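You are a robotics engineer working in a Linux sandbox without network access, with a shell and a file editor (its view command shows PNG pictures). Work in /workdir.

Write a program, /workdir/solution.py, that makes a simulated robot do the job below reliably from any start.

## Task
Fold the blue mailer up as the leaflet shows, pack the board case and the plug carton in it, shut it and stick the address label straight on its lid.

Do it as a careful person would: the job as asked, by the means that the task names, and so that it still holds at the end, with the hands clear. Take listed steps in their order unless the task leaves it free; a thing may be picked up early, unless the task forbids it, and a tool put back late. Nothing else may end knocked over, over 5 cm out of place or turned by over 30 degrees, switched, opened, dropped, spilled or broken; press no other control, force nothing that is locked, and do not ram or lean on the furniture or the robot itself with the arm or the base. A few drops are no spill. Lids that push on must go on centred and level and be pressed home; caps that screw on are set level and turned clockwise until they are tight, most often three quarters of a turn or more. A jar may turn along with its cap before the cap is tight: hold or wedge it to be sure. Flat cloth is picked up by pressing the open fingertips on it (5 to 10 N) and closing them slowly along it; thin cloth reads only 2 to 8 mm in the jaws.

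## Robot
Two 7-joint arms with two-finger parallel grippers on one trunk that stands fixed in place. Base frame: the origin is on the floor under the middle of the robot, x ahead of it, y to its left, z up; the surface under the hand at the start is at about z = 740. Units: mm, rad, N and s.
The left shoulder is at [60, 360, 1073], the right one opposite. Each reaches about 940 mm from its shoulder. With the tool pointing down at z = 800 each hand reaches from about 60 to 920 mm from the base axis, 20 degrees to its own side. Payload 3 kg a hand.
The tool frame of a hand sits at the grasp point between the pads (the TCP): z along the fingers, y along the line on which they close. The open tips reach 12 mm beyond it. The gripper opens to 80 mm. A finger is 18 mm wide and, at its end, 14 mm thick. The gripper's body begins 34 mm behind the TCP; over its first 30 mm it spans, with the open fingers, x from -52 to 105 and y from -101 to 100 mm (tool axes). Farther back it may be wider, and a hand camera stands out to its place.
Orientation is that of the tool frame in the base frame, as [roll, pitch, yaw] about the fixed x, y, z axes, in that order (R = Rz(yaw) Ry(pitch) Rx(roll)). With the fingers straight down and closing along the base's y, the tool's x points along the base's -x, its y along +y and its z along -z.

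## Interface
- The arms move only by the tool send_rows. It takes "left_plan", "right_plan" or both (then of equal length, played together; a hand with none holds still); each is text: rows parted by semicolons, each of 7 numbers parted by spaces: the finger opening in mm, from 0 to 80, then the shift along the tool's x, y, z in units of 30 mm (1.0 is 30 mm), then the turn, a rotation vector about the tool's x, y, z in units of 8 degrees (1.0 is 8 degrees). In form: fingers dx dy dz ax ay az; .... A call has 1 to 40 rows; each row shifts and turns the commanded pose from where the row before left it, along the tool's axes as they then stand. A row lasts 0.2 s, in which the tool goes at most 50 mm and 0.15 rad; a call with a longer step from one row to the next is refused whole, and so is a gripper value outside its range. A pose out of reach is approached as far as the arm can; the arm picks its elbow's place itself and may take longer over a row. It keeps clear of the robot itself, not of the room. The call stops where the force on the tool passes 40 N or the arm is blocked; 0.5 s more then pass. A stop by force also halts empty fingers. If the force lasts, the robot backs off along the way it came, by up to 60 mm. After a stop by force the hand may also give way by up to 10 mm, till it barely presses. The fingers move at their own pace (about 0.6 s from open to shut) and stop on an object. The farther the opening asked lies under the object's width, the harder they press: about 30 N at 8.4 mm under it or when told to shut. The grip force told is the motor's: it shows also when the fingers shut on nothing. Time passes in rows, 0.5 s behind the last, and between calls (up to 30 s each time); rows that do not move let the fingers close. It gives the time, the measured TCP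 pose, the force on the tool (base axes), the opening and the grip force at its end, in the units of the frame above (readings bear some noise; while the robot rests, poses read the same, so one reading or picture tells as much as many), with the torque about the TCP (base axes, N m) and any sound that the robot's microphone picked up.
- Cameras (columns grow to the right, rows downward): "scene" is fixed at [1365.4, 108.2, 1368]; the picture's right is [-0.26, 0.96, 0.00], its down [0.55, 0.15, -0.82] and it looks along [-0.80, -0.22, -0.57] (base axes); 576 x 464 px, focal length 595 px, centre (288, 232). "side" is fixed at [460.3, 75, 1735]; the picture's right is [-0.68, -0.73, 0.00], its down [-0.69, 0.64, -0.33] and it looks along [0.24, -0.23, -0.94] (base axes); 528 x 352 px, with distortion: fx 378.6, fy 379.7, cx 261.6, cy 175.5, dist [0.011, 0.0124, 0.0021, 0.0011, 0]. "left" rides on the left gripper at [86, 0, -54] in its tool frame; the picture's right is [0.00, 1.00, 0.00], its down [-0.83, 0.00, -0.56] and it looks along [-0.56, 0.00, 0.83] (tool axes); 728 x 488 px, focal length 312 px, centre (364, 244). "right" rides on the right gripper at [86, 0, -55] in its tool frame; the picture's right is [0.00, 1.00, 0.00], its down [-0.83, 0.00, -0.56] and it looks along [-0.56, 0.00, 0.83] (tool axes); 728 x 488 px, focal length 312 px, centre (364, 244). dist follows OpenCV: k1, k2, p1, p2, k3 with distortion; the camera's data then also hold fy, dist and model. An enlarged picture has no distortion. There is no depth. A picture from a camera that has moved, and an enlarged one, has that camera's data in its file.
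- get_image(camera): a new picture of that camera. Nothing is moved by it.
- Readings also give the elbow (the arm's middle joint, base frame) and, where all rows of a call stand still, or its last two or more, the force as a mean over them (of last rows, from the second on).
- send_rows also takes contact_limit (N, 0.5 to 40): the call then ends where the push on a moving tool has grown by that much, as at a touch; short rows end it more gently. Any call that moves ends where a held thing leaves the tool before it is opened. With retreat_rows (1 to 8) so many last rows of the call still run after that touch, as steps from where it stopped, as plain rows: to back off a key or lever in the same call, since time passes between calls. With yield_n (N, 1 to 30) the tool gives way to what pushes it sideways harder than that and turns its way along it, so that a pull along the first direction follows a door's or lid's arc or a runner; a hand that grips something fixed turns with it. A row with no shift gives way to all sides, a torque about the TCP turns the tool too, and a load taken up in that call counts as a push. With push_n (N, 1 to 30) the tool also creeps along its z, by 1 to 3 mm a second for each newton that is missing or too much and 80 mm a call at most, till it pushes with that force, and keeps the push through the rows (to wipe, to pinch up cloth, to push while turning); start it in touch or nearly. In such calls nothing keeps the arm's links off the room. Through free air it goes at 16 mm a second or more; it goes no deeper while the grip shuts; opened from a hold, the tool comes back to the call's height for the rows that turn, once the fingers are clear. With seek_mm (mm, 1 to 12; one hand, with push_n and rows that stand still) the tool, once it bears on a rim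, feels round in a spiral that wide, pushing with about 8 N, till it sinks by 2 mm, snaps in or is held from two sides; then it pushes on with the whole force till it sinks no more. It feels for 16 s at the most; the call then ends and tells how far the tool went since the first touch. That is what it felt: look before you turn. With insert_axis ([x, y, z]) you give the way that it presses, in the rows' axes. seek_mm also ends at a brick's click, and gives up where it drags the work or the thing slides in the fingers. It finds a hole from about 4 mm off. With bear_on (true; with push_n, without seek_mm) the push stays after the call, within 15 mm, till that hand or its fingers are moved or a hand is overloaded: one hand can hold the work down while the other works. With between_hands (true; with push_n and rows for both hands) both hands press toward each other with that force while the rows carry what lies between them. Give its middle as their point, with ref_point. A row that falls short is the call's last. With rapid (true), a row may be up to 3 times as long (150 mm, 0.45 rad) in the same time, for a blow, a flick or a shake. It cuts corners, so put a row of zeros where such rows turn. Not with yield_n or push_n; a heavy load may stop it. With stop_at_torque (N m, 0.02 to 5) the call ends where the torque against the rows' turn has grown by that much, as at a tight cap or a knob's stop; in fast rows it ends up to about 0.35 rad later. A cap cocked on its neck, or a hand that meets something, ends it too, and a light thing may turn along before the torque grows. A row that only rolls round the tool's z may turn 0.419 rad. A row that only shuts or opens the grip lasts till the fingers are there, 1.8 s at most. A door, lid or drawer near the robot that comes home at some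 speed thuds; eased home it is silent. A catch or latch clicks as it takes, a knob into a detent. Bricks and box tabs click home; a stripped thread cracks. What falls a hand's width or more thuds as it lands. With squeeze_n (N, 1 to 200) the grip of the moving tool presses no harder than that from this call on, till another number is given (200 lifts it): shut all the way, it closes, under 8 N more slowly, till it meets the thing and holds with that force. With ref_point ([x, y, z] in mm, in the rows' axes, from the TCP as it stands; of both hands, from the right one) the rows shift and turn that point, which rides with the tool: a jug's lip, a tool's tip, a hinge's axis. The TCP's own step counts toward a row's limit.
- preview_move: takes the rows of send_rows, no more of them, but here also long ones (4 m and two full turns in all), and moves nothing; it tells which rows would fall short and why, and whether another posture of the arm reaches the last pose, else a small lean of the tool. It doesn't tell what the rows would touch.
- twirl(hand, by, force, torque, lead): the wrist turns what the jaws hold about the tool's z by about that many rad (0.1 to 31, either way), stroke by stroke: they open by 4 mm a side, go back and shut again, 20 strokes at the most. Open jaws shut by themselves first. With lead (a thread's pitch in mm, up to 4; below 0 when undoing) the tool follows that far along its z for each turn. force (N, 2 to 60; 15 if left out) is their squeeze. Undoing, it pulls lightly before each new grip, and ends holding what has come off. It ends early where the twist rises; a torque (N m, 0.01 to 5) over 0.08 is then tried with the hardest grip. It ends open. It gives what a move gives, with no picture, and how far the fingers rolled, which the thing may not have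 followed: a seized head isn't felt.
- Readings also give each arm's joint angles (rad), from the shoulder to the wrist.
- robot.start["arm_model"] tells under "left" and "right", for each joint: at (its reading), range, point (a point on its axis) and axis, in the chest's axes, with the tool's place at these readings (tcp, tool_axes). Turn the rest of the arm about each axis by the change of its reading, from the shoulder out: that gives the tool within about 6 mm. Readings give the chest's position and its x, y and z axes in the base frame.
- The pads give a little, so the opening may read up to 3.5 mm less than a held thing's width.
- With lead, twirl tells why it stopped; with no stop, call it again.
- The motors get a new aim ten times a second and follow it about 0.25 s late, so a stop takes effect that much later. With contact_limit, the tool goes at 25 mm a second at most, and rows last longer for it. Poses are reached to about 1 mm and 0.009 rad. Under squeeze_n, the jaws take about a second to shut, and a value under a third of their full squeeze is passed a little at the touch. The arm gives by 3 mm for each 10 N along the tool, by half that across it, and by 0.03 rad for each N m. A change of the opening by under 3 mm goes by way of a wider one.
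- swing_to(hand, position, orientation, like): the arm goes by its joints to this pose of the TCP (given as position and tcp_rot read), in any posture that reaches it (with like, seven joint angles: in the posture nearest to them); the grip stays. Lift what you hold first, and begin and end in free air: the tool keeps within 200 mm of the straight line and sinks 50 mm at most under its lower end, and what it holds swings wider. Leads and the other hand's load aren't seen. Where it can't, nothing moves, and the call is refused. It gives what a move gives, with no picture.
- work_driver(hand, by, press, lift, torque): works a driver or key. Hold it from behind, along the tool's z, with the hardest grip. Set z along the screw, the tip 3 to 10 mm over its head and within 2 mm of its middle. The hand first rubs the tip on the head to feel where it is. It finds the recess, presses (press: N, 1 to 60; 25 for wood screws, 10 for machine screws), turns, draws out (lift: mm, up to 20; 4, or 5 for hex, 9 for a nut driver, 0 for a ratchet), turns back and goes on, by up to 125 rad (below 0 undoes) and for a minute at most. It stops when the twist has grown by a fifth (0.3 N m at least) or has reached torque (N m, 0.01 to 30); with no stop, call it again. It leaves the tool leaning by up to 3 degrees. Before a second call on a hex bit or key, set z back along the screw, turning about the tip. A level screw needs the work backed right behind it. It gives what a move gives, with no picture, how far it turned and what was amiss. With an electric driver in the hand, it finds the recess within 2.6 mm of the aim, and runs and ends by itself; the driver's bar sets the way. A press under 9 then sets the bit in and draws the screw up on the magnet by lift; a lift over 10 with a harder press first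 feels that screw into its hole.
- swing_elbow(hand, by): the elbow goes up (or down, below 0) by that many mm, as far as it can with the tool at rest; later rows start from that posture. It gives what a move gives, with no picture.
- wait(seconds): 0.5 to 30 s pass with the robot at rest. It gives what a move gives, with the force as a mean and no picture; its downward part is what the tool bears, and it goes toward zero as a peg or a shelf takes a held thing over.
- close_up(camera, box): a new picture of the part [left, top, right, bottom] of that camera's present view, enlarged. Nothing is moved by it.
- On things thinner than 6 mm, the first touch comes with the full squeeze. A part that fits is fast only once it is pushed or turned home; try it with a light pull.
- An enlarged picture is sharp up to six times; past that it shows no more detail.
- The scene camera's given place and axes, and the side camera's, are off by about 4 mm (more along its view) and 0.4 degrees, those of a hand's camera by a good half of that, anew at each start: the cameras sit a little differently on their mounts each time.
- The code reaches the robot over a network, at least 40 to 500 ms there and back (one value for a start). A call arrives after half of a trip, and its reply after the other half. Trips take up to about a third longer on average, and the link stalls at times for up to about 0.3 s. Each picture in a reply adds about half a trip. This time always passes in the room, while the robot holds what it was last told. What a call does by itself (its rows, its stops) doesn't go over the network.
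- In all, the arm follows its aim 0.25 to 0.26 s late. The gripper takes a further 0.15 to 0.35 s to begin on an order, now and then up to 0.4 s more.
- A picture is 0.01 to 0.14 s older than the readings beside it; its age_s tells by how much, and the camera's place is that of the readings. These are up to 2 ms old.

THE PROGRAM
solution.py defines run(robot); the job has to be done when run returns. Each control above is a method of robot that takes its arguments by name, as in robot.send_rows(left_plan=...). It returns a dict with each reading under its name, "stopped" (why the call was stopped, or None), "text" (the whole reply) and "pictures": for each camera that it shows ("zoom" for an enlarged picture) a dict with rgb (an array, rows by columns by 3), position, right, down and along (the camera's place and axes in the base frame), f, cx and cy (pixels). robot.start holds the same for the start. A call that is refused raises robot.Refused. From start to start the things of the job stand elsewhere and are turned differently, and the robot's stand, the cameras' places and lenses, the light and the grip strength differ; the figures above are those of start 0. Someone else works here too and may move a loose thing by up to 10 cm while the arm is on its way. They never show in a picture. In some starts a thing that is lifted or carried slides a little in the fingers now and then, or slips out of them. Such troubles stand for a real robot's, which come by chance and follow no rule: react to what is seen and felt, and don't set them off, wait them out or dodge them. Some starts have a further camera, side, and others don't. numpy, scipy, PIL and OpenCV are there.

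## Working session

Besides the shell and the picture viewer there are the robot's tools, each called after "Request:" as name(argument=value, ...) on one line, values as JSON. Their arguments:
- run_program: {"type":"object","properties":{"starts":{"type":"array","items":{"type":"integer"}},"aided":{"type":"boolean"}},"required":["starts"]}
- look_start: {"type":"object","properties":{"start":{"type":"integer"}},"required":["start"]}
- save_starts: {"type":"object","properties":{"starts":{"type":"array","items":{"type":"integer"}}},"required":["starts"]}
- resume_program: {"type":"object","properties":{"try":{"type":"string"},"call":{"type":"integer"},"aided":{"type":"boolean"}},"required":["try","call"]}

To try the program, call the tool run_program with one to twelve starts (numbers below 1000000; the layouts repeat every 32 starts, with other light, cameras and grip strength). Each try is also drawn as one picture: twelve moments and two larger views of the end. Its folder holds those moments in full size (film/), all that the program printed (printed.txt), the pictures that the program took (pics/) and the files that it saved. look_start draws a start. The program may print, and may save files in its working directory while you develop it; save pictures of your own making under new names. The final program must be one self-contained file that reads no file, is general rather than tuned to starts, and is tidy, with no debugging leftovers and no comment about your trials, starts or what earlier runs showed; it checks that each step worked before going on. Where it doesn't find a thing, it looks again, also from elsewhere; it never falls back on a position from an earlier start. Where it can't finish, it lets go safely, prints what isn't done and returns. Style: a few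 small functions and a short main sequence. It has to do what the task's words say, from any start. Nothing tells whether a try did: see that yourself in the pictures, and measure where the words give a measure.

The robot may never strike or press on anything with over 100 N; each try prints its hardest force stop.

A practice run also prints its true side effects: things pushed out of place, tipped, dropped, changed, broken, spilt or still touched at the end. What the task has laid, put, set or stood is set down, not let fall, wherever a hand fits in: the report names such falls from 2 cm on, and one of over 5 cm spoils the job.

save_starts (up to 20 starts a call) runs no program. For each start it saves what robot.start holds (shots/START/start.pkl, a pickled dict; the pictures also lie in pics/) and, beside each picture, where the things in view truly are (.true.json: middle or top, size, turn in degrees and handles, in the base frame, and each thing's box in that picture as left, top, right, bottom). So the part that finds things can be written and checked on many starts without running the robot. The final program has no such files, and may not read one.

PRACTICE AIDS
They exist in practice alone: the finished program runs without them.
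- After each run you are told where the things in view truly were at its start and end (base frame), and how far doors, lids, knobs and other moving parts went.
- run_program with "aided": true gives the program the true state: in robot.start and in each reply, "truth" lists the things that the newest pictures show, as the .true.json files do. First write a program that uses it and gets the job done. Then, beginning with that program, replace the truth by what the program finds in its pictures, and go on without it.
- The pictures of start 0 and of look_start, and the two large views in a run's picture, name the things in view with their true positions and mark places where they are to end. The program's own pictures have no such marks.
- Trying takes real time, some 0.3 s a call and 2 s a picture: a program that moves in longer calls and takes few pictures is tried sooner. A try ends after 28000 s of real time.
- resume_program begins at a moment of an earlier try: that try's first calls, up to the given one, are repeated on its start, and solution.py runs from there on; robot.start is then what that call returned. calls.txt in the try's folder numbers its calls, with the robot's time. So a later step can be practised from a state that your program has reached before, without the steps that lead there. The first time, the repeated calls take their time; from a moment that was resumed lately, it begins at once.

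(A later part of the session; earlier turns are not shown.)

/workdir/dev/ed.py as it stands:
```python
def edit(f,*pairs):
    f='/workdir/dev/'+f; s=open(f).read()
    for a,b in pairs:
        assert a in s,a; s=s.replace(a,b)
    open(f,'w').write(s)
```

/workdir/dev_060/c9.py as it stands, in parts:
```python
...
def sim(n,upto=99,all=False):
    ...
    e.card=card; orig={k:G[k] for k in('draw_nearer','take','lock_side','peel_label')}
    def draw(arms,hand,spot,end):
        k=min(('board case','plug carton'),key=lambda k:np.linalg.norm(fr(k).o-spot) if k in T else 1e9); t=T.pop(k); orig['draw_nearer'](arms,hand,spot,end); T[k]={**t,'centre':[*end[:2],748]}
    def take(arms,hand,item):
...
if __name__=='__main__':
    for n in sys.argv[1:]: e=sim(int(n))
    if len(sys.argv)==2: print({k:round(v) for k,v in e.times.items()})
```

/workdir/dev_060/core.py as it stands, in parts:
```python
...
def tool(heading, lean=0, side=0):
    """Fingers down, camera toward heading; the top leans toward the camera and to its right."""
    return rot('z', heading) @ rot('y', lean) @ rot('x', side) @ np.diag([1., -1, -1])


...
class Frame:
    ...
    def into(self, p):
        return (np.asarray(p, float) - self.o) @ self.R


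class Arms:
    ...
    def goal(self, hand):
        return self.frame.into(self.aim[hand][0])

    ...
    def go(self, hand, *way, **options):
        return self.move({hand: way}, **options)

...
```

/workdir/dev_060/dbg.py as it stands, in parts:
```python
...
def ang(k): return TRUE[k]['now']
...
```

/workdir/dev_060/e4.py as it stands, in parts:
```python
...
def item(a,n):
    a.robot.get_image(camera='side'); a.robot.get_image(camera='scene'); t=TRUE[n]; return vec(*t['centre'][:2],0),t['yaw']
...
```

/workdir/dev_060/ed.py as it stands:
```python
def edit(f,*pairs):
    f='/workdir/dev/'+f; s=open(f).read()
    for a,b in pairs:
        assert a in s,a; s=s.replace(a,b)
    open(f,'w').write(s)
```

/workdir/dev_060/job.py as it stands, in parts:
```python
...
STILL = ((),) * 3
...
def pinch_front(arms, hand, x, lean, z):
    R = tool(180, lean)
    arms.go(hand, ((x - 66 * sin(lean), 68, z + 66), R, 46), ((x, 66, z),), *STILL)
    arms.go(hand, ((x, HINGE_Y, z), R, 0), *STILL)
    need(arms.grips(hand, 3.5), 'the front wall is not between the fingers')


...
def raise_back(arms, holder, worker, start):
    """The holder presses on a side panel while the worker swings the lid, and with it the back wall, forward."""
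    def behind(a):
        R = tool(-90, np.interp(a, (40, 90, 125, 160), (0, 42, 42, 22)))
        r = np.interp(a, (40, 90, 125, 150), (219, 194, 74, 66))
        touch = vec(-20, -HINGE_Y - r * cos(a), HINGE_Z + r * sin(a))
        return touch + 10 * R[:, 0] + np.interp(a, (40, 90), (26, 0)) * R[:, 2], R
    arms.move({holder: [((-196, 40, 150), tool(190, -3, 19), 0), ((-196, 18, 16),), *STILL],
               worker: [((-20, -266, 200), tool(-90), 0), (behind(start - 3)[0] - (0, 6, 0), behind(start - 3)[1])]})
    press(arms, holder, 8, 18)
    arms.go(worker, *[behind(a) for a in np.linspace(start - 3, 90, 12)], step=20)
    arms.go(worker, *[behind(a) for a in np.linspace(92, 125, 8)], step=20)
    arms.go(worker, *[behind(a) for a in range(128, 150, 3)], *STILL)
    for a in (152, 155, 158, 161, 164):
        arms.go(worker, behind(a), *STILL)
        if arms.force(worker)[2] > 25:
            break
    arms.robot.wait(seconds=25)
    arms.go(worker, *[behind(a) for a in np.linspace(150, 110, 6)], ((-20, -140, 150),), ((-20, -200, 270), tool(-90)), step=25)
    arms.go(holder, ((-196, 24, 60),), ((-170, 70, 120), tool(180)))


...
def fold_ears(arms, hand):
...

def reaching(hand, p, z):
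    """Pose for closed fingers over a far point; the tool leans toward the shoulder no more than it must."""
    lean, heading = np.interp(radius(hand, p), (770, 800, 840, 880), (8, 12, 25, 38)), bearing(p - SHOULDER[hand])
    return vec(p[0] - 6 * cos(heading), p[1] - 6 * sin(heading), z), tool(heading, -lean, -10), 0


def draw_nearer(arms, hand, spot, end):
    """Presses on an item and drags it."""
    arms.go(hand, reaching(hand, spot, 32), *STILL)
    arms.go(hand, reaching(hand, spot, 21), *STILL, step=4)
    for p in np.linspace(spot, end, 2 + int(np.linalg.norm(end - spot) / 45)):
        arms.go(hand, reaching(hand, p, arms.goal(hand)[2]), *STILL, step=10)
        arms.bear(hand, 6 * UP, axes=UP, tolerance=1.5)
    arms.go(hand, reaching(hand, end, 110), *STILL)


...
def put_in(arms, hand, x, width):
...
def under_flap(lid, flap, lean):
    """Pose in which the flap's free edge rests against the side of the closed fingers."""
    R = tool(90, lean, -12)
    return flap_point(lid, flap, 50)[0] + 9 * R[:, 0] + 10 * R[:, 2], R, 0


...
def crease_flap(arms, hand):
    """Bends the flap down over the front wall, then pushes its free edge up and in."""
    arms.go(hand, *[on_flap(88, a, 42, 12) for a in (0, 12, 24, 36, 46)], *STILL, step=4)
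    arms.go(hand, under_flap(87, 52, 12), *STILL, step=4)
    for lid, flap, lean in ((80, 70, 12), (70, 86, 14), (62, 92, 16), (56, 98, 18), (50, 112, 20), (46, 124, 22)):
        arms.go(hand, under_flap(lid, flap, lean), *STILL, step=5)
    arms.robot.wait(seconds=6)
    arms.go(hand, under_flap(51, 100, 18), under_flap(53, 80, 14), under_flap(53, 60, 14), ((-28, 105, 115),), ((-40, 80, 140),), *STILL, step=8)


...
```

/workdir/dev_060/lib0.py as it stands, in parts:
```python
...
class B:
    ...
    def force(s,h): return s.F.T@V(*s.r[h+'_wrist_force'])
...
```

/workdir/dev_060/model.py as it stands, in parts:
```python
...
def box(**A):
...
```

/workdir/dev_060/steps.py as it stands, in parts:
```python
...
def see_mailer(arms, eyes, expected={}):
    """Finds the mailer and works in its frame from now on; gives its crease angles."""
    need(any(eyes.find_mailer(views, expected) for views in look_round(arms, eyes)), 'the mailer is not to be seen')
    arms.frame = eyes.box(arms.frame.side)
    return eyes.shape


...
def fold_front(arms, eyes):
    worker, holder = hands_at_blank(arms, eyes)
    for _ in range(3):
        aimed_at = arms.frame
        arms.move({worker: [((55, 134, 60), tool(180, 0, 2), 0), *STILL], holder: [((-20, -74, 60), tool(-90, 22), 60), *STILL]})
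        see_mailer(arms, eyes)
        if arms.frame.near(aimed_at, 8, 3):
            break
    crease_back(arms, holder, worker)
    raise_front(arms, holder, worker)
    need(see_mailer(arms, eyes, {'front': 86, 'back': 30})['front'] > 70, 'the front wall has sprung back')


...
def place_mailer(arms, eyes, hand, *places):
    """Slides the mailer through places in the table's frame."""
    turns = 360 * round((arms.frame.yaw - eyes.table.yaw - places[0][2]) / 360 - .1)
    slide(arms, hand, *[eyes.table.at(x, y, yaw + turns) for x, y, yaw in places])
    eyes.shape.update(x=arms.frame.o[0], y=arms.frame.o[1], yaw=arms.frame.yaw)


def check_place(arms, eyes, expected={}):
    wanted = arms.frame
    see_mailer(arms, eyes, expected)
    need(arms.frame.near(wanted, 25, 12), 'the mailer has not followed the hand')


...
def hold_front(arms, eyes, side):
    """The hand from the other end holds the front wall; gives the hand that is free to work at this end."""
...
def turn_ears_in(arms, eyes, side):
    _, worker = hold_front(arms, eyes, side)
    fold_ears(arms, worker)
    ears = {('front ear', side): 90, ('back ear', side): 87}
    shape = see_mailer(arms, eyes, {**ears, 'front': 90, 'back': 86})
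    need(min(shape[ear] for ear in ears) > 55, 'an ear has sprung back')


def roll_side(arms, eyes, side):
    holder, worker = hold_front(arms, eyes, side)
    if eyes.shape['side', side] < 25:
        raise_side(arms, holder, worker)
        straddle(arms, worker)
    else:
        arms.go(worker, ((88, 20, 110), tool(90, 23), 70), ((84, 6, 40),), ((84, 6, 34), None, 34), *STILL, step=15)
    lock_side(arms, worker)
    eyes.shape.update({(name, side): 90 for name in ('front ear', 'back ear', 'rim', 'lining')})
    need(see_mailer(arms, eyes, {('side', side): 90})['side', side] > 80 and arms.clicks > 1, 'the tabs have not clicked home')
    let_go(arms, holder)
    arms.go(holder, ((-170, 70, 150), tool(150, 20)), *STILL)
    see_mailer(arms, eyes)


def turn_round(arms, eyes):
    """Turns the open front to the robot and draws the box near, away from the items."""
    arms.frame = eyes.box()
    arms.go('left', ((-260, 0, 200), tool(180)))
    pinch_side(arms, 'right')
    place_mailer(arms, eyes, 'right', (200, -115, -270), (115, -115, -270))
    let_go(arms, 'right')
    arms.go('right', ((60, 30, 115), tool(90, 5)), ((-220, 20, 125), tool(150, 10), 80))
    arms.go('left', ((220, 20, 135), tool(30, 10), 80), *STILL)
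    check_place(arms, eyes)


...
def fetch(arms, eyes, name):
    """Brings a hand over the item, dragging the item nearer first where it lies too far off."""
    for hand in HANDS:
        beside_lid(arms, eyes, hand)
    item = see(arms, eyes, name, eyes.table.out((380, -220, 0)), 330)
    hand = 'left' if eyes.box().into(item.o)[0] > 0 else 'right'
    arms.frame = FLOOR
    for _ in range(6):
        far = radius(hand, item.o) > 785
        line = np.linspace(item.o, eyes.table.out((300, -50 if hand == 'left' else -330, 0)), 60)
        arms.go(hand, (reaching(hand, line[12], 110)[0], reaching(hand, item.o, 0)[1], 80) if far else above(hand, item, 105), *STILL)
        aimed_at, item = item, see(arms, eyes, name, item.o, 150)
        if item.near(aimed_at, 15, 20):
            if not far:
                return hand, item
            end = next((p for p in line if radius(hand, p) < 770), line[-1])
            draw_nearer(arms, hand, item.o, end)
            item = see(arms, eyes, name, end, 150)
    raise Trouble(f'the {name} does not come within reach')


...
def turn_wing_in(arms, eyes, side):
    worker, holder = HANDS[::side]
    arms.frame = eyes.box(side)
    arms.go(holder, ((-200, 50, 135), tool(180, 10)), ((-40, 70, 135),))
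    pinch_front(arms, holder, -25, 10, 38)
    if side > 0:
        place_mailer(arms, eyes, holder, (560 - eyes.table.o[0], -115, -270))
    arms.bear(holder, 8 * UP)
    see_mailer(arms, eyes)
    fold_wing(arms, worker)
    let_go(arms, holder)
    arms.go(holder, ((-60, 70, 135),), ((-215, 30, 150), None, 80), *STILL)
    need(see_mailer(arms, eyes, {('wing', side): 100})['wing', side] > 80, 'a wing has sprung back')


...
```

```bash
cd /workdir/dev; export OMP_NUM_THREADS=1 OPENBLAS_NUM_THREADS=1; python3 - <<'E'
from ed import edit
edit('job.py',("""    arms.go(hand, under_flap(87, 52, 12), *STILL, step=4)
""","""    for clear in range(1, 12, 2):
        p, R, _ = under_flap(87, 52, 11)
        arms.go(hand, (p + (0, clear, 0), R), *STILL, step=4)
        if arms.force(hand)[2] < 7:
            break
"""))
E
sed -i "s/^SKIP=/SKIP={(w,'card') for w in('fold_ears','raise_side')}|{('lay_label','arms')}|/" c9.py
(python3 c9.py 30 14 1 3 5 6 8 10 11 13 15 16 > /tmp/a.txt &) ; python3 c9.py 18 27 19 20 21 22 23 24 26 28 29 31 > /tmp/b.txt; sleep 15; cat /tmp/a.txt /tmp/b.txt | grep -v "turn_ears_in1 pinch_front<hold_front: card=-\?[0-9](l.wrist#[0-9]*)$" | awk '/^==/{s=$2} !(s==30||s==14||s==18||s==27)' | cut -c1-130 | tr -d '\n' | sed 's/==/\n==/g; s/  */ /g; s/<[a-z_]*//g' | cut -c1-700
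```

```text
== 1 t975 calls 338['r', 'r'] roll_side1 raise_side: joint=4(rq7#66)
== 3 t979 calls 323['r', 'l'] pack40 fetch: card=3(l.wrist#195) pack40 draw_nearer: card=-5(l.fore#198)
== 5 t1000 calls 346['r', 'r'] pack40 draw_nearer: card=1(r.fore#191)
== 6 t956 calls 317['r', 'l']
== 8 t999 calls 346['r', 'r'] turn_ears_in1 fold_ears: feeder=9(r.fing#52) pack40 draw_nearer: card=14(r.fore#190) turn_wing_in1 pinch_front: feeder=11(r.cam#215)
== 10 t962 calls 320['r', 'r'] pack40 draw_nearer: card=7(r.fore#193)
== 11 t970 calls 337['r', 'r']
== 13 t952 calls 316['r', 'l'] fold_back raise_back: cardh=-15(r.cam#34)
== 15 t988 calls 327['r', 'r'] turn_ears_in1 fold_ears: feeder=10(r.fing#54) pack40 fetch: card=-5(r.wrist#197) pack40 draw_nearer: card=-16(r.fore#198)
== 16 t954 calls 315['r', 'l'] fold_front crease_back: arms=27(cam/wrist#17) fold_back raise_back: label=-1(l.palm#29) roll_side1 raise_side: joint=1(rq7#66) roll_side1 let_go: card=11(l.wrist#97) pack40 draw_nearer: card=5(l.wrist#194) pack40 take: card=-4(l.fore#199) turn_wing_in1 pinch_front: feeder=6(r.cam#215) label=8(r.cam#215) turn_wing_in1 slide: feeder=7(r.cam#217) shut_lid crease_flap: arms=16(wrist/wrist#259)
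== 19 t981 calls 324['r', 'l']
== 20 t978 calls 323['r', 'l'] turn_sideways slide: card=14(l.wrist#44) turn_sideways let_go: card=14(l.wrist#45) turn_ears_in1 fold_ears: feeder=11(r.fing#51) pack40 draw_nearer: card=9(l.wrist#200) pack40 take: card=6(l.fore#205) turn_wing_in1 pinch_front: label=8(r.cam#221) shut_lid crease_flap: label=6(r.palm#259)
== 21 t980 calls 324['r', 'r'] turn_sideways slide: card=13(l.wrist#46) pack40 fetch: card=6(r.wrist#196) pack40 draw_nearer: card=-10(r.fore#198)
== 22 t988 calls 325['r', 'r'] pack40 fetch: card=6(r.wrist#198) pack40 draw_nearer: card=-8(r.fore#202)
== 23 t1000 calls 346['r', 'r'] pack40 fetch: card=11(r.wrist#188) pack40 draw_nearer: card=-12(r.fore#190)
== 24 t981 calls 323['r', 'r'] fold_front crease_back: arms=39(cam/wrist#19) fold_back raise_back: label=0(l.palm#31) turn_sideways slide: card=4(l.wrist#47) turn_sideways let_go: card=14(l.wrist#48) roll_side1 let_go: card=14(l.wrist#100) pack40 fetch: card=12(r.wrist#198) pack40 draw_nearer: card=-24(r.fore#200)
== 26 t981 calls 323['r', 'l'] fold_front crease_back: arms=37(cam/wrist#17) fold_back raise_back: leaflet=12(r.cam#29) roll_side1 raise_side: joint=3(rq7#68)
== 28 t948 calls 313['r', 'l'] turn_ears_in1 fold_ears: feeder=10(r.fing#51) turn_wing_in1 pinch_front: feeder=5(r.cam#213) label=10(r.cam#213) turn_wing_in1 slide: feeder=6(r.cam#215) shut_lid crease_flap: feeder=11(r.palm#251)
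== 29 t954 calls 315['r', 'l'] turn_ears_in1 fold_ears: feeder=11(r.fing#51)
== 31 t980 calls 322['r', 'r'] turn_sideways slide: card=10(l.wrist#46) turn_sideways let_go: card=14(l.wrist#47) turn_ears_in1 fold_ears: feeder=11(r.fing#53) roll_side1 let_go: card=10(l.wrist#99) turn_ears_in-1 fold_ears: reach=-14(l#115) pack40 fetch: card=-7(r.wrist#196) pack40 draw_nearer: card=-19(r.fore#200) turn_wing_in1 pinch_front: feeder=6(r.cam#223) turn_wing_in1 slide: feeder=6(r.cam#224) turn_wing_in1 let_go: feeder=11(r.cam#236) shut_lid crease_flap: arms=9(wrist/wrist#266) feeder=-6(r.palm#260) label=-12(r.palm#260)
```

```bash
cd /workdir/dev; export OMP_NUM_THREADS=1 OPENBLAS_NUM_THREADS=1; python3 - <<'E'
from ed import edit
edit('job.py',("def reaching(hand, p, z):","def reaching(hand, p, z, tilt):"),
("tool(heading, -lean, -10), 0","tool(heading, -lean, tilt), 0"),
("def draw_nearer(arms, hand, spot, end):","def draw_nearer(arms, hand, spot, end, tilt):"),
("reaching(hand, spot, 32)","reaching(hand, spot, 32, tilt)"),("reaching(hand, spot, 21)","reaching(hand, spot, 21, tilt)"),
("reaching(hand, p, arms.goal(hand)[2])","reaching(hand, p, arms.goal(hand)[2], tilt)"),("reaching(hand, end, 110)","reaching(hand, end, 110, tilt)"),
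("((-196, 40, 150), tool(190, -3, 19), 0), ((-196, 18, 16),)","((-196, 48, 150), tool(190, -3, 22), 0), ((-196, 26, 16),)"),("((-196, 24, 60),)","((-196, 32, 60),)"))
edit('steps.py',("""    hand = 'left' if eyes.box().into(item.o)[0] > 0 else 'right'
""","""    beside = eyes.box().into(item.o)[0]
    hand, tilt = ('left', -16) if beside > 0 else ('right', np.interp(beside, (-220, -130), (-10, 18)))     # away from lid and leaflet
"""),
("(reaching(hand, line[12], 110)[0], reaching(hand, item.o, 0)[1], 80)","(reaching(hand, line[12], 110, tilt)[0], reaching(hand, item.o, 0, tilt)[1], 80)"),
("draw_nearer(arms, hand, item.o, end)","draw_nearer(arms, hand, item.o, end, tilt)"),
("(560 - eyes.table.o[0], -115, -270)","(200, -115, -270)"),("pinch_front(arms, holder, -25, 10, 38)","pinch_front(arms, holder, -25, 6, 38)"))
edit('c9.py',("def draw(arms,hand,spot,end):","def draw(arms,hand,spot,end,*r):"),("orig['draw_nearer'](arms,hand,spot,end)","orig['draw_nearer'](arms,hand,spot,end,*r)"))
E
cat > em <<'E'
#!/bin/bash
# em N... : emulate starts on two cores, one line each
export OMP_NUM_THREADS=1 OPENBLAS_NUM_THREADS=1; cd /workdir/dev
printf '%s\n' "$@" | xargs -P2 -I{} sh -c 'python3 c9.py {} {}x 2>&1 > /tmp/em_{}.txt'
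for n in "$@"; do cat /tmp/em_$n.txt | grep -v "turn_ears_in1 pinch_front<hold_front: card=-\?[0-9](l.wrist#[0-9]*)$" | cut -c1-130 | tr -d '\n' | sed 's/  */ /g; s/<[a-z_]*//g' | cut -c1-${W:-700}; done
E
chmod +x em; sed -i 's/    for n in sys.argv\[1:\]: e=sim(int(n))/    for n in sys.argv[1:]: e=n.isdigit() and sim(int(n))/' c9.py
./em 3 15 16 24 31 22 0 9 20 28
```

```text
== 3 t993 calls 332['r', 'l']
== 15 t989 calls 327['r', 'r'] turn_ears_in1 fold_ears: feeder=10(r.fing#54)
== 16 t972 calls 326['r', 'l'] fold_front crease_back: arms=27(cam/wrist#17) fold_back raise_back: label=10(l.palm#29) roll_side1 raise_side: joint=1(rq7#66) roll_side1 let_go: card=12(l.wrist#97) pack40 take: card=-2(l.fore#199) shut_lid crease_flap: arms=14(wrist/wrist#269)
== 24 t983 calls 324['r', 'r'] fold_front crease_back: arms=39(cam/wrist#19) turn_sideways slide: card=2(l.wrist#47) turn_sideways let_go: card=13(l.wrist#48) roll_side1 let_go: card=14(l.wrist#100)
== 31 t983 calls 323['r', 'r'] turn_sideways slide: card=9(l.wrist#46) turn_sideways let_go: card=13(l.wrist#47) turn_ears_in1 fold_ears: feeder=11(r.fing#53) roll_side1 let_go: card=10(l.wrist#99) turn_ears_in-1 fold_ears: reach=-73(l#119) jump=-129(lq3#119) joint=2(lq4#117) roll_side-1 raise_side: reach=-167(l#121) jump=-60(lq5#121) joint=2(lq4#121) roll_side-1 straddle: reach=-53(l#128) joint=2(lq4#128) roll_side-1 lock_side: reach=-52(l#151) joint=2(lq4#132) turn_round turn_round: reach=-275(l#164) joint=2(lq4#154) pack54 beside_lid: reach=-258(l#165) joint=2(lq4#165) turn_wing_in1 fold_wing: reach=-208(l#228) jump=-59(lq5#236) joint=2(lq4#226) turn_wing_in-1 turn_wing_in: reach=-219(l#2
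== 22 t994 calls 328['r', 'r'] pack40 fetch: joint=10(rq7#200) pack40 draw_nearer: joint=11(rq7#201)
== 0 t979 calls 322['r', 'r'] turn_sideways slide: card=5(l.wrist#46) turn_sideways let_go: card=12(l.wrist#47)
== 9 t1004 calls 347['r', 'l'] roll_side1 raise_side: joint=1(rq7#66) roll_side1 let_go: card=11(l.wrist#97) pack54 beside_lid: jump=-58(rq1#164) pack54 fetch: joint=2(rq1#166) pack54 take: joint=0(rq1#168) pack54 put_in: joint=0(rq1#180) pack54 pack: jump=-48(rq1#198) pack40 beside_lid: jump=-49(rq1#201) pack40 draw_nearer: joint=10(lq7#208) pack40 take: card=9(l.fore#217) turn_wing_in1 pinch_front: jump=-69(rq3#242) shut_lid crease_flap: arms=16(wrist/wrist#290) shut_lid press_lid: jump=-45(rq5#302)
== 20 t991 calls 331['r', 'l'] turn_sideways slide: card=13(l.wrist#44) turn_sideways let_go: card=14(l.wrist#45) turn_ears_in1 fold_ears: feeder=11(r.fing#51) pack40 take: card=6(l.fore#205)
== 28 t952 calls 315['r', 'l'] turn_ears_in1 fold_ears: feeder=10(r.fing#53) turn_wing_in1 pinch_front: feeder=12(r.cam#215)
```

```bash
cd /workdir/dev; export OMP_NUM_THREADS=1 OPENBLAS_NUM_THREADS=1; python3 - <<'E' | cut -c1-170
from c9 import *
for n in (14,18,27,30): sim(n,4)
E
python3 - <<'E'
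from PIL import Image
ims=[Image.open(f'/workdir/shots/{n}/pics/000_scene.png').convert('RGB') for n in (14,18,27,30)]
W=max(i.width for i in ims);H=max(i.height for i in ims); o=Image.new('RGB',(2*W,2*H))
for k,i in enumerate(ims): o.paste(i,(k%2*W,k//2*H))
o.save('/tmp/ang.png')
E
```

```text
== 14 t191 calls 48
[]
  fold_back raise_back: joint=7(lq6#29)
  turn_sideways slide<place_mailer: joint=1(lq6#46)
  turn_sideways let_go: joint=2(lq6#48)
== 18 t193 calls 49
[]
  fold_front fold_front<sim: reach=-33(r#3)
  fold_front crease_back: reach=-101(r#10)
  fold_front raise_front: reach=-122(r#19) jump=-48(rq5#26)
  fold_back raise_back: reach=-158(r#29) jump=-190(lq3#38) joint=0(lq4#27)
  turn_sideways pinch_front: reach=-48(l#40) jump=-60(lq1#40) joint=5(lq4#40)
  turn_sideways slide<place_mailer: reach=-20(l#45) joint=0(lq4#44) card=-11(l.wrist#45)
  turn_sideways let_go: card=-2(l.wrist#48)
== 27 t197 calls 51
[]
  fold_front fold_front<sim: reach=-38(r#3)
  fold_front crease_back: reach=-100(r#10)
  fold_front raise_front: reach=-108(r#22)
  fold_back raise_back: reach=-206(r#33) jump=-157(lq3#40) joint=3(lq4#27)
  turn_sideways pinch_front: jump=-48(lq1#42) joint=11(lq4#42)
  turn_sideways slide<place_mailer: joint=0(lq6#48)
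  turn_sideways let_go: joint=0(lq6#50)
== 30 t188 calls 51
[]
  fold_front fold_front<sim: arms=28(l7/wrist#3)
  fold_front crease_back: reach=-38(r#16)
  fold_front raise_front: reach=-38(r#23) jump=-64(rq3#25) joint=3(rq4#23)
  fold_back raise_back: jump=-59(lq3#44) joint=0(lq7#44) cardh=-14(l.cam#31)
  turn_sideways pinch_front: card=-12(r.wrist#48)
  turn_sideways slide<place_mailer: card=-15(r.wrist#49)
  turn_sideways let_go: card=-2(r.wrist#50)
```

View /tmp/ang.png

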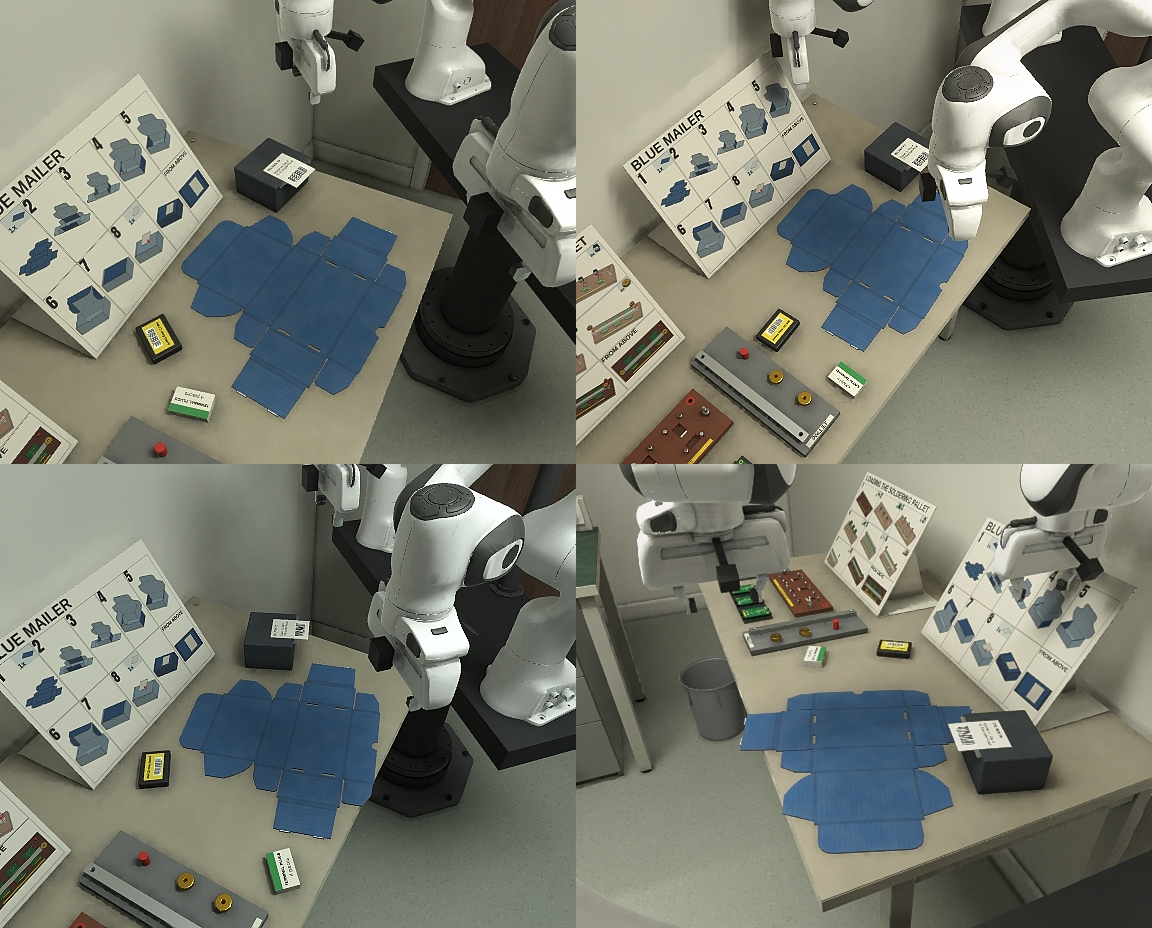

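```bash
cd /workdir/dev; python3 - <<'E'
from ed import edit
edit('steps.py',("""    _, worker = hold_front(arms, eyes, side)
    fold_ears(arms, worker)
""","""    holder, worker = hold_front(arms, eyes, side)
    if side < 0:
        place_mailer(arms, eyes, holder, (190, -112, -90))
        check_place(arms, eyes)
    fold_ears(arms, worker)
"""),
("""    arms.frame = eyes.box()
    put_in(arms, hand, x, width)
""","""    see_mailer(arms, eyes)
    put_in(arms, hand, x, width)
"""))
E
./em 31 9 14 12; W=1500 ./em 14 | cut -c690-
```

```text
== 31 t994 calls 325['r', 'r'] turn_sideways slide: card=9(l.wrist#46) turn_sideways let_go: card=13(l.wrist#47) turn_ears_in1 fold_ears: feeder=11(r.fing#53) roll_side1 let_go: card=10(l.wrist#99) shut_lid crease_flap: arms=33(wrist/wrist#269)
== 9 t1011 calls 346['r', 'l'] roll_side1 raise_side: joint=1(rq7#66) roll_side1 let_go: card=11(l.wrist#97) pack54 beside_lid: jump=-50(rq1#165) pack54 fetch: joint=2(rq1#167) pack54 take: joint=0(rq1#169) pack54 put_in: joint=0(rq1#181) pack54 pack: jump=-48(rq1#199) pack40 beside_lid: jump=-49(rq1#202) pack40 draw_nearer: joint=11(lq7#208) pack40 take: card=9(l.fore#217) turn_wing_in1 pinch_front: jump=-69(rq3#242) shut_lid crease_flap: arms=16(wrist/wrist#290) shut_lid press_lid: jump=-45(rq5#302)
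== 14 t662 calls 224[] fold_back raise_back: joint=7(lq6#29) turn_sideways slide: joint=1(lq6#46) turn_sideways let_go: joint=2(lq6#48) turn_ears_in1 pinch_front: joint=6(lq6#49) turn_ears_in1 fold_ears: reach=-127(r#63) roll_side1 raise_side: reach=-61(r#74) jump=-60(rq5#68) joint=1(lq6#67) roll_side1 straddle: reach=-82(r#78) roll_side1 lock_side: reach=-87(r#83) jump=-64(rq3#89) roll_side1 roll_side: reach=-30(l#100) joint=0(lq5#100) turn_ears_in-1 pinch_front: reach=-77(r#101) jump=-61(rq3#101) card=12(r.wrist#101) cardh=-8(r.palm#101) turn_ears_in-1 slide: reach=-30(r#103) card=7(r.wrist#103) cardh=-15(r.palm#103) turn_ears_in-1 fold_ears: reach=-79(l#125) joint=0(lq5#104) roll_side-1 r
== 12 t987 calls 342['r', 'r']
ll_side-1 raise_side: reach=-19(l#142) jump=-46(lq7#131) joint=0(lq5#131) roll_side-1 straddle: reach=-57(l#146) joint=0(lq5#144) roll_side-1 lock_side: reach=-90(l#159) joint=0(lq5#148) roll_side-1 roll_side: reach=-36(r#170) turn_round turn_round: reach=-166(l#181) jump=-96(lq1#171) joint=0(lq5#171) turn_round pinch_side: reach=-33(r#172) jump=-51(rq3#172) turn_round slide: arms=21(palm/wrist#176) TROUBLE pack the board case does not come within reach
```

```bash
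cd /workdir; ./mk dbg
```

```text
(no output)
```

Request:
run_program(starts=[47,48,56,63], aided=true)

```text
start 47: the program ran to its end; ended at 394 s after 186 calls; force stops 4, the hardest at 46 N; side effects: none; picture: runs/061_start47/film.png
truly, at the start (base frame, mm): blue mailer middle [616.0, 3.0, 741.0], turned -155.0 degrees; board case middle [841.0, -167.0, 748.0], turned -101.0 degrees; blue mailer inside top [617.0, -1.0, 743.0], turned -155.0 degrees; plug carton middle [862.0, -57.0, 748.0], turned -86.0 degrees; address label middle [381.0, -174.0, 815.0], turned 162.0 degrees; label feeder middle [368.0, -213.0, 777.0], turned 162.0 degrees; blue mailer right lid wing middle [594.0, -196.0, 741.0], turned to 0.0 degrees (shut 90.0, open 0.0); blue mailer right back ear middle [547.0, -122.0, 741.0], turned to 0.0 degrees (shut 90.0, open 0.0); blue mailer right inner wall middle [445.0, -76.0, 741.0], turned to 0.0 degrees (shut 90.0, open 0.0); blue mailer right wall top middle [474.0, -63.0, 741.0], turned to 0.0 degrees (shut 90.0, open 0.0); blue mailer right outer wall middle [504.0, -49.0, 741.0], turned to -0.0 degrees (shut 90.0, open 0.0); leaflet middle [645.0, -433.0, 873.0], turned 180.0 degrees; blue mailer lid middle [687.0, -152.0, 741.0], turned to -0.0 degrees (shut 90.0, open 0.0); blue mailer back wall middle [652.0, -75.0, 741.0], turned to -0.0 degrees (shut 90.0, open 0.0); blue mailer tuck flap middle [721.0, -225.0, 741.0], turned to -0.0 degrees (shut 90.0, open 0.0); blue mailer front wall middle [580.0, 80.0, 741.0], turned to 0.0 degrees (shut 90.0, open 0.0)
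truly, at the end (base frame, mm): blue mailer middle [633.0, -34.0, 741.0], turned -164.0 degrees; board case middle [842.0, -168.0, 748.0], turned -101.0 degrees; blue mailer inside top [634.0, -38.0, 743.0], turned -164.0 degrees; plug carton middle [863.0, -59.0, 748.0], turned -85.0 degrees; address label middle [381.0, -174.0, 815.0], turned 162.0 degrees; blue mailer front wall middle [611.0, 44.0, 757.0], turned to 31.8 degrees (shut 90.0, open 0.0); blue mailer left front ear middle [722.0, 75.0, 756.0], turned to -0.0 degrees (shut 90.0, open 0.0); blue mailer right front ear middle [501.0, 13.0, 756.0], turned to -1.2 degrees (shut 90.0, open 0.0); blue mailer left outer wall middle [751.0, 0.0, 742.0], turned to 0.2 degrees (shut 90.0, open 0.0); blue mailer tuck flap middle [700.0, -271.0, 785.0], turned to -0.0 degrees (shut 90.0, open 0.0); blue mailer left wall top middle [783.0, 8.0, 742.0], turned to -0.0 degrees (shut 90.0, open 0.0); blue mailer lid middle [678.0, -195.0, 767.0], turned to -0.1 degrees (shut 90.0, open 0.0); blue mailer left inner wall middle [814.0, 17.0, 742.0], turned to -0.0 degrees (shut 90.0, open 0.0); blue mailer left lid wing middle [778.0, -168.0, 767.0], turned to 0.8 degrees (shut 90.0, open 0.0); blue mailer right lid wing middle [579.0, -224.0, 767.0], turned to 0.1 degrees (shut 90.0, open 0.0); blue mailer right outer wall middle [515.0, -67.0, 742.0], turned to 0.1 degrees (shut 90.0, open 0.0)
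truly, parts that move: blue mailer right lid wing turns from 90 (shut) to 0 (open) degrees: 0 at the start, 0 to 0.1 on the way, 0.1 at the end; blue mailer right back ear turns from 90 (shut) to 0 (open) degrees: 0 at the start, 0 to 0.2 on the way, 0.1 at the end; blue mailer right inner wall turns from 90 (shut) to 0 (open) degrees: 0 at the start, 0 to 0 on the way, 0 at the end; blue mailer right wall top turns from 90 (shut) to 0 (open) degrees: 0 at the start, -0.1 to 0 on the way, -0.1 at the end; blue mailer right outer wall turns from 90 (shut) to 0 (open) degrees: -0 at the start, -0 to 2.8 on the way, 0.1 at the end; blue mailer lid turns from 90 (shut) to 0 (open) degrees: -0 at the start, -1.1 to 6.3 on the way, -0.1 at the end; blue mailer back wall turns from 90 (shut) to 0 (open) degrees: -0 at the start, -0 to 81.6 on the way, 13 at the end; blue mailer tuck flap turns from 90 (shut) to 0 (open) degrees: -0 at the start, -0 to -0 on the way, -0 at the end
Trouble in raising the front wall: an arm is held up: stopped in row 2 (left hand): the arm was blocked (hand on something outside); the commanded pose is now the measured one
Trouble in raising the front wall: the front wall has sprung back
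Trouble in raising the front wall: the front wall has sprung back
Not done: raising the front wall, raising the back wall, turning the box sideways, turning the first ears in, rolling the first side wall, turning the other ears in, rolling the other side wall, turning the box round, packing the board case, packing the plug carton, turning the first wing in, turning the other wing in, shutting the lid, sticking the label on

start 48: the program ran to its end; ended at 730 s after 375 calls; force stops 1, the hardest at 40 N; side effects: none; picture: runs/061_start48/film.png
truly, at the start (base frame, mm): blue mailer middle [568.0, -140.0, 741.0], turned -176.0 degrees; board case middle [834.0, -288.0, 748.0], turned 62.0 degrees; blue mailer inside top [568.0, -144.0, 743.0], turned -176.0 degrees; plug carton middle [832.0, -41.0, 748.0], turned 146.0 degrees; address label middle [358.0, -240.0, 815.0], turned 177.0 degrees; blue mailer right front ear middle [448.0, -63.0, 741.0], turned to -0.0 degrees (shut 90.0, open 0.0); blue mailer front wall middle [562.0, -55.0, 741.0], turned to 0.0 degrees (shut 90.0, open 0.0); leaflet middle [637.0, -525.0, 873.0], turned -179.0 degrees; blue mailer right lid wing middle [475.0, -318.0, 741.0], turned to 0.0 degrees (shut 90.0, open 0.0); label feeder middle [356.0, -281.0, 777.0], turned 177.0 degrees; blue mailer lid middle [579.0, -311.0, 741.0], turned to -0.0 degrees (shut 90.0, open 0.0); blue mailer tuck flap middle [584.0, -391.0, 741.0], turned to -0.0 degrees (shut 90.0, open 0.0); blue mailer right outer wall middle [445.0, -148.0, 741.0], turned to -0.0 degrees (shut 90.0, open 0.0); blue mailer right back ear middle [459.0, -232.0, 741.0], turned to 0.0 degrees (shut 90.0, open 0.0); blue mailer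 left front ear middle [677.0, -48.0, 741.0], turned to -0.0 degrees (shut 90.0, open 0.0); blue mailer right wall top middle [412.0, -151.0, 741.0], turned to 0.0 degrees (shut 90.0, open 0.0)
truly, at the end (base frame, mm): blue mailer middle [466.0, -96.0, 741.0], turned -89.0 degrees; board case middle [466.0, -125.0, 751.0], turned 0.0 degrees; blue mailer inside top [470.0, -96.0, 743.0], turned -89.0 degrees; plug carton middle [709.0, -56.0, 748.0], turned 163.0 degrees; address label middle [358.0, -240.0, 815.0], turned 177.0 degrees; leaflet middle [637.0, -525.0, 873.0], turned -179.0 degrees; blue mailer lid middle [514.0, -96.0, 855.0], turned to 6.6 degrees (shut 90.0, open 0.0); blue mailer left lid wing middle [512.0, 8.0, 856.0], turned to -0.0 degrees (shut 90.0, open 0.0); blue mailer tuck flap middle [514.0, -96.0, 934.0], turned to -24.9 degrees (shut 90.0, open 0.0); blue mailer right lid wing middle [515.0, -199.0, 856.0], turned to -1.1 degrees (shut 90.0, open 0.0); blue mailer back wall middle [522.0, -96.0, 771.0], turned to 91.3 degrees (shut 90.0, open 0.0); blue mailer left back ear middle [496.0, -6.0, 769.0], turned to 89.5 degrees (shut 90.0, open 0.0); blue mailer right back ear middle [498.0, -186.0, 769.0], turned to 89.5 degrees (shut 90.0, open 0.0); blue mailer left wall top middle [465.0, -6.0, 801.0], turned to 85.8 degrees (shut 90.0, open 0.0); blue mailer right wall top middle [467.0, -186.0, 800.0], turned to 93.1 degrees (shut 90.0, open 0.0); blue mailer left inner wall middle [465.0, -10.0, 772.0], turned to 93.5 degrees (shut 90.0, open 0.0)
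truly, parts that move: blue mailer right front ear turns from 90 (shut) to 0 (open) degrees: -0 at the start, -19.5 to 162.1 on the way, 89.5 at the end; blue mailer front wall turns from 90 (shut) to 0 (open) degrees: 0 at the start, 0 to 143.3 on the way, 89.9 at the end; blue mailer right lid wing turns from 90 (shut) to 0 (open) degrees: 0 at the start, -1.8 to 0.1 on the way, -1.1 at the end; blue mailer lid turns from 90 (shut) to 0 (open) degrees: -0 at the start, -3.9 to 18.2 on the way, 6.6 at the end; blue mailer tuck flap turns from 90 (shut) to 0 (open) degrees: -0 at the start, -24.9 to 1 on the way, -24.9 at the end; blue mailer right outer wall turns from 90 (shut) to 0 (open) degrees: -0 at the start, -0.1 to 90.4 on the way, 89.5 at the end; blue mailer right back ear turns from 90 (shut) to 0 (open) degrees: 0 at the start, -70.3 to 151 on the way, 89.5 at the end; blue mailer left front ear turns from 90 (shut) to 0 (open) degrees: -0 at the start, -19.5 to 159.7 on the way, 89.5 at the end
Trouble in packing the plug carton: the mailer is not to be seen
Trouble in packing the plug carton: the mailer is not to be seen
Trouble in packing the plug carton: the mailer is not to be seen
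Not done: packing the plug carton, turning the first wing in, turning the other wing in, shutting the lid, sticking the label on

start 56: the program ran to its end; ended at 1000 s after 468 calls; force stops 0; side effects: none; picture: runs/061_start56/film.png
truly, at the start (base frame, mm): blue mailer middle [588.0, -95.0, 741.0], turned -164.0 degrees; board case middle [852.0, -256.0, 748.0], turned -63.0 degrees; blue mailer inside top [589.0, -99.0, 743.0], turned -164.0 degrees; plug carton middle [838.0, -125.0, 748.0], turned 54.0 degrees; address label middle [408.0, -242.0, 815.0], turned -164.0 degrees; leaflet middle [643.0, -482.0, 873.0], turned 179.0 degrees; label feeder middle [419.0, -281.0, 777.0], turned -164.0 degrees; blue mailer right lid wing middle [536.0, -289.0, 741.0], turned to 0.0 degrees (shut 90.0, open 0.0); blue mailer right front ear middle [455.0, -46.0, 741.0], turned to -0.0 degrees (shut 90.0, open 0.0); blue mailer front wall middle [565.0, -13.0, 741.0], turned to 0.0 degrees (shut 90.0, open 0.0); blue mailer tuck flap middle [657.0, -337.0, 741.0], turned to -0.0 degrees (shut 90.0, open 0.0); blue mailer lid middle [635.0, -259.0, 741.0], turned to -0.0 degrees (shut 90.0, open 0.0); blue mailer right back ear middle [501.0, -208.0, 741.0], turned to 0.0 degrees (shut 90.0, open 0.0); blue mailer right outer wall middle [470.0, -129.0, 741.0], turned to -0.0 degrees (shut 90.0, open 0.0); blue mailer right wall top middle [438.0, -138.0, 741.0], turned to 0.0 degrees (shut 90.0, open 0.0); blue mailer left front ear middle [675.0, 18.0, 741.0], turned to -0.0 degrees (shut 90.0, open 0.0)
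truly, at the end (base frame, mm): blue mailer middle [608.0, -41.0, 741.0], turned -89.0 degrees; board case middle [608.0, -75.0, 751.0], turned 1.0 degrees; blue mailer inside top [612.0, -41.0, 743.0], turned -89.0 degrees; plug carton middle [608.0, -5.0, 751.0], turned 0.0 degrees; address label middle [612.0, -62.0, 799.0], turned -90.0 degrees; blue mailer left wall top middle [607.0, 49.0, 801.0], turned to 87.3 degrees (shut 90.0, open 0.0); blue mailer left outer wall middle [607.0, 52.0, 771.0], turned to 89.5 degrees (shut 90.0, open 0.0); blue mailer left front ear middle [576.0, 48.0, 769.0], turned to 89.5 degrees (shut 90.0, open 0.0); blue mailer left inner wall middle [607.0, 45.0, 772.0], turned to 92.0 degrees (shut 90.0, open 0.0); blue mailer left lid wing middle [615.0, 36.0, 777.0], turned to 102.9 degrees (shut 90.0, open 0.0); blue mailer left back ear middle [642.0, 49.0, 772.0], turned to 89.4 degrees (shut 90.0, open 0.0); blue mailer right wall top middle [609.0, -132.0, 801.0], turned to 88.9 degrees (shut 90.0, open 0.0); blue mailer right outer wall middle [609.0, -135.0, 771.0], turned to 89.5 degrees (shut 90.0, open 0.0); blue mailer right back ear middle [644.0, -131.0, 772.0], turned to 89.4 degrees (shut 90.0, open 0.0); blue mailer right inner wall middle [609.0, -128.0, 772.0], turned to 90.4 degrees (shut 90.0, open 0.0); blue mailer right lid wing middle [617.0, -118.0, 777.0], turned to 102.9 degrees (shut 90.0, open 0.0)
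truly, parts that move: blue mailer right lid wing turns from 90 (shut) to 0 (open) degrees: 0 at the start, -2.3 to 172 on the way, 102.9 at the end; blue mailer right front ear turns from 90 (shut) to 0 (open) degrees: -0 at the start, -22 to 165.9 on the way, 89.5 at the end; blue mailer front wall turns from 90 (shut) to 0 (open) degrees: 0 at the start, 0 to 144.2 on the way, 91 at the end; blue mailer tuck flap turns from 90 (shut) to 0 (open) degrees: -0 at the start, -0 to 106.9 on the way, 80.3 at the end; blue mailer lid turns from 90 (shut) to 0 (open) degrees: -0 at the start, -4.2 to 98.5 on the way, 98.4 at the end; blue mailer right back ear turns from 90 (shut) to 0 (open) degrees: 0 at the start, -67.3 to 149.1 on the way, 89.4 at the end; blue mailer right outer wall turns from 90 (shut) to 0 (open) degrees: -0 at the start, -0.6 to 90.4 on the way, 89.5 at the end; blue mailer right wall top turns from 90 (shut) to 0 (open) degrees: 0 at the start, -0.4 to 98.4 on the way, 88.9 at the end
The mailer is packed, shut and labelled.

start 63: the program crashed; ended at 1168 s after 522 calls; force stops 0; side effects: none; picture: runs/061_start63/film.png
truly, at the start (base frame, mm): blue mailer middle [639.0, -99.0, 741.0], turned -163.0 degrees; board case middle [847.0, -323.0, 748.0], turned -49.0 degrees; blue mailer inside top [640.0, -103.0, 743.0], turned -163.0 degrees; plug carton middle [909.0, -191.0, 748.0], turned 42.0 degrees; address label middle [413.0, -243.0, 815.0], turned -178.0 degrees; blue mailer front wall middle [614.0, -17.0, 741.0], turned to 0.0 degrees (shut 90.0, open 0.0); blue mailer left front ear middle [725.0, 15.0, 741.0], turned to -0.0 degrees (shut 90.0, open 0.0); blue mailer right front ear middle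 [505.0, -51.0, 741.0], turned to -0.0 degrees (shut 90.0, open 0.0); label feeder middle [414.0, -284.0, 777.0], turned -178.0 degrees; blue mailer left outer wall middle [757.0, -64.0, 741.0], turned to -0.0 degrees (shut 90.0, open 0.0); blue mailer right outer wall middle [521.0, -134.0, 741.0], turned to -0.0 degrees (shut 90.0, open 0.0); blue mailer left wall top middle [788.0, -55.0, 741.0], turned to 0.0 degrees (shut 90.0, open 0.0); blue mailer right wall top middle [490.0, -144.0, 741.0], turned to 0.0 degrees (shut 90.0, open 0.0); blue mailer left inner wall middle [819.0, -45.0, 741.0], turned to 0.0 degrees (shut 90.0, open 0.0); leaflet middle [691.0, -531.0, 873.0], turned 179.0 degrees; blue mailer back wall middle [664.0, -182.0, 741.0], turned to -0.0 degrees (shut 90.0, open 0.0)
truly, at the end (base frame, mm): blue mailer middle [674.0, -101.0, 741.0], turned -85.0 degrees; board case middle [682.0, -137.0, 751.0], turned 4.0 degrees; blue mailer inside top [678.0, -101.0, 743.0], turned -85.0 degrees; plug carton middle [674.0, -63.0, 751.0], turned 5.0 degrees; address label middle [413.0, -243.0, 815.0], turned -178.0 degrees; blue mailer right wall top middle [681.0, -191.0, 801.0], turned to 85.3 degrees (shut 90.0, open 0.0); blue mailer right lid wing middle [685.0, -178.0, 818.0], turned to 102.7 degrees (shut 90.0, open 0.0); blue mailer right front ear middle [650.0, -194.0, 769.0], turned to 89.5 degrees (shut 90.0, open 0.0); blue mailer right outer wall middle [681.0, -194.0, 771.0], turned to 89.5 degrees (shut 90.0, open 0.0); blue mailer right inner wall middle [681.0, -187.0, 772.0], turned to 94.0 degrees (shut 90.0, open 0.0); blue mailer left wall top middle [666.0, -11.0, 801.0], turned to 88.3 degrees (shut 90.0, open 0.0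); blue mailer left lid wing middle [672.0, -24.0, 818.0], turned to 102.7 degrees (shut 90.0, open 0.0); blue mailer right back ear middle [715.0, -188.0, 772.0], turned to 89.5 degrees (shut 90.0, open 0.0); blue mailer left outer wall middle [666.0, -8.0, 771.0], turned to 89.5 degrees (shut 90.0, open 0.0); blue mailer left back ear middle [700.0, -9.0, 772.0], turned to 89.5 degrees (shut 90.0, open 0.0); blue mailer tuck flap middle [624.0, -105.0, 871.0], turned to 30.2 degrees (shut 90.0, open 0.0)
truly, parts that move: blue mailer front wall turns from 90 (shut) to 0 (open) degrees: 0 at the start, 0 to 144.9 on the way, 91.2 at the end; blue mailer left front ear turns from 90 (shut) to 0 (open) degrees: -0 at the start, -23.9 to 164.6 on the way, 89.5 at the end; blue mailer right front ear turns from 90 (shut) to 0 (open) degrees: -0 at the start, -23.9 to 164.7 on the way, 89.5 at the end; blue mailer left outer wall turns from 90 (shut) to 0 (open) degrees: -0 at the start, -0 to 90.5 on the way, 89.5 at the end; blue mailer right outer wall turns from 90 (shut) to 0 (open) degrees: -0 at the start, -0.3 to 90.4 on the way, 89.5 at the end; blue mailer left wall top turns from 90 (shut) to 0 (open) degrees: 0 at the start, 0 to 98.7 on the way, 88.3 at the end; blue mailer right wall top turns from 90 (shut) to 0 (open) degrees: 0 at the start, -3.8 to 98.8 on the way, 85.3 at the end; blue mailer left inner wall turns from 90 (shut) to 0 (open) degrees: 0 at the start, 0 to 110.8 on the way, 91 at the end
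Trouble in shutting the lid: the lid has not stayed shut
Trouble in shutting the lid: the lid has not stayed shut
Trouble in shutting the lid: the lid has not stayed shut
Not done: shutting the lid, sticking the label on
Traceback (most recent call last):
  File "solution.py", line 1252, in run
    spy=Spy(robot); instrument(spy); real_run(spy); snap_end(spy)
                                                    ~~~~~~~~^^^^^
  File "solution.py", line 1254, in snap_end
    a=spy.arms; snap(a,'scene',150); log('END',spy.truth(True))
                ~~~~^^^^^^^^^^^^^^^
  File "solution.py", line 1202, in snap
    return a.robot.close_up(camera=cam,box=[int(max(0,u-w)),int(max(0,v-.8*w)),int(min(W,u+w)),int(min(H,v+.8*w))])
           ~~~~~~~~~~~~~~~~^^^^^^^^^^^^^^^^^^^^^^^^^^^^^^^^^^^^^^^^^^^^^^^^^^^^^^^^^^^^^^^^^^^^^^^^^^^^^^^^^^^^^^^^
  File "solution.py", line 1172, in call
    r=getattr(s.robot,name)(**k); s.n+=1; s.eat(r); a=s.arms
Refused: 775 is not a number from 0 to 464
```

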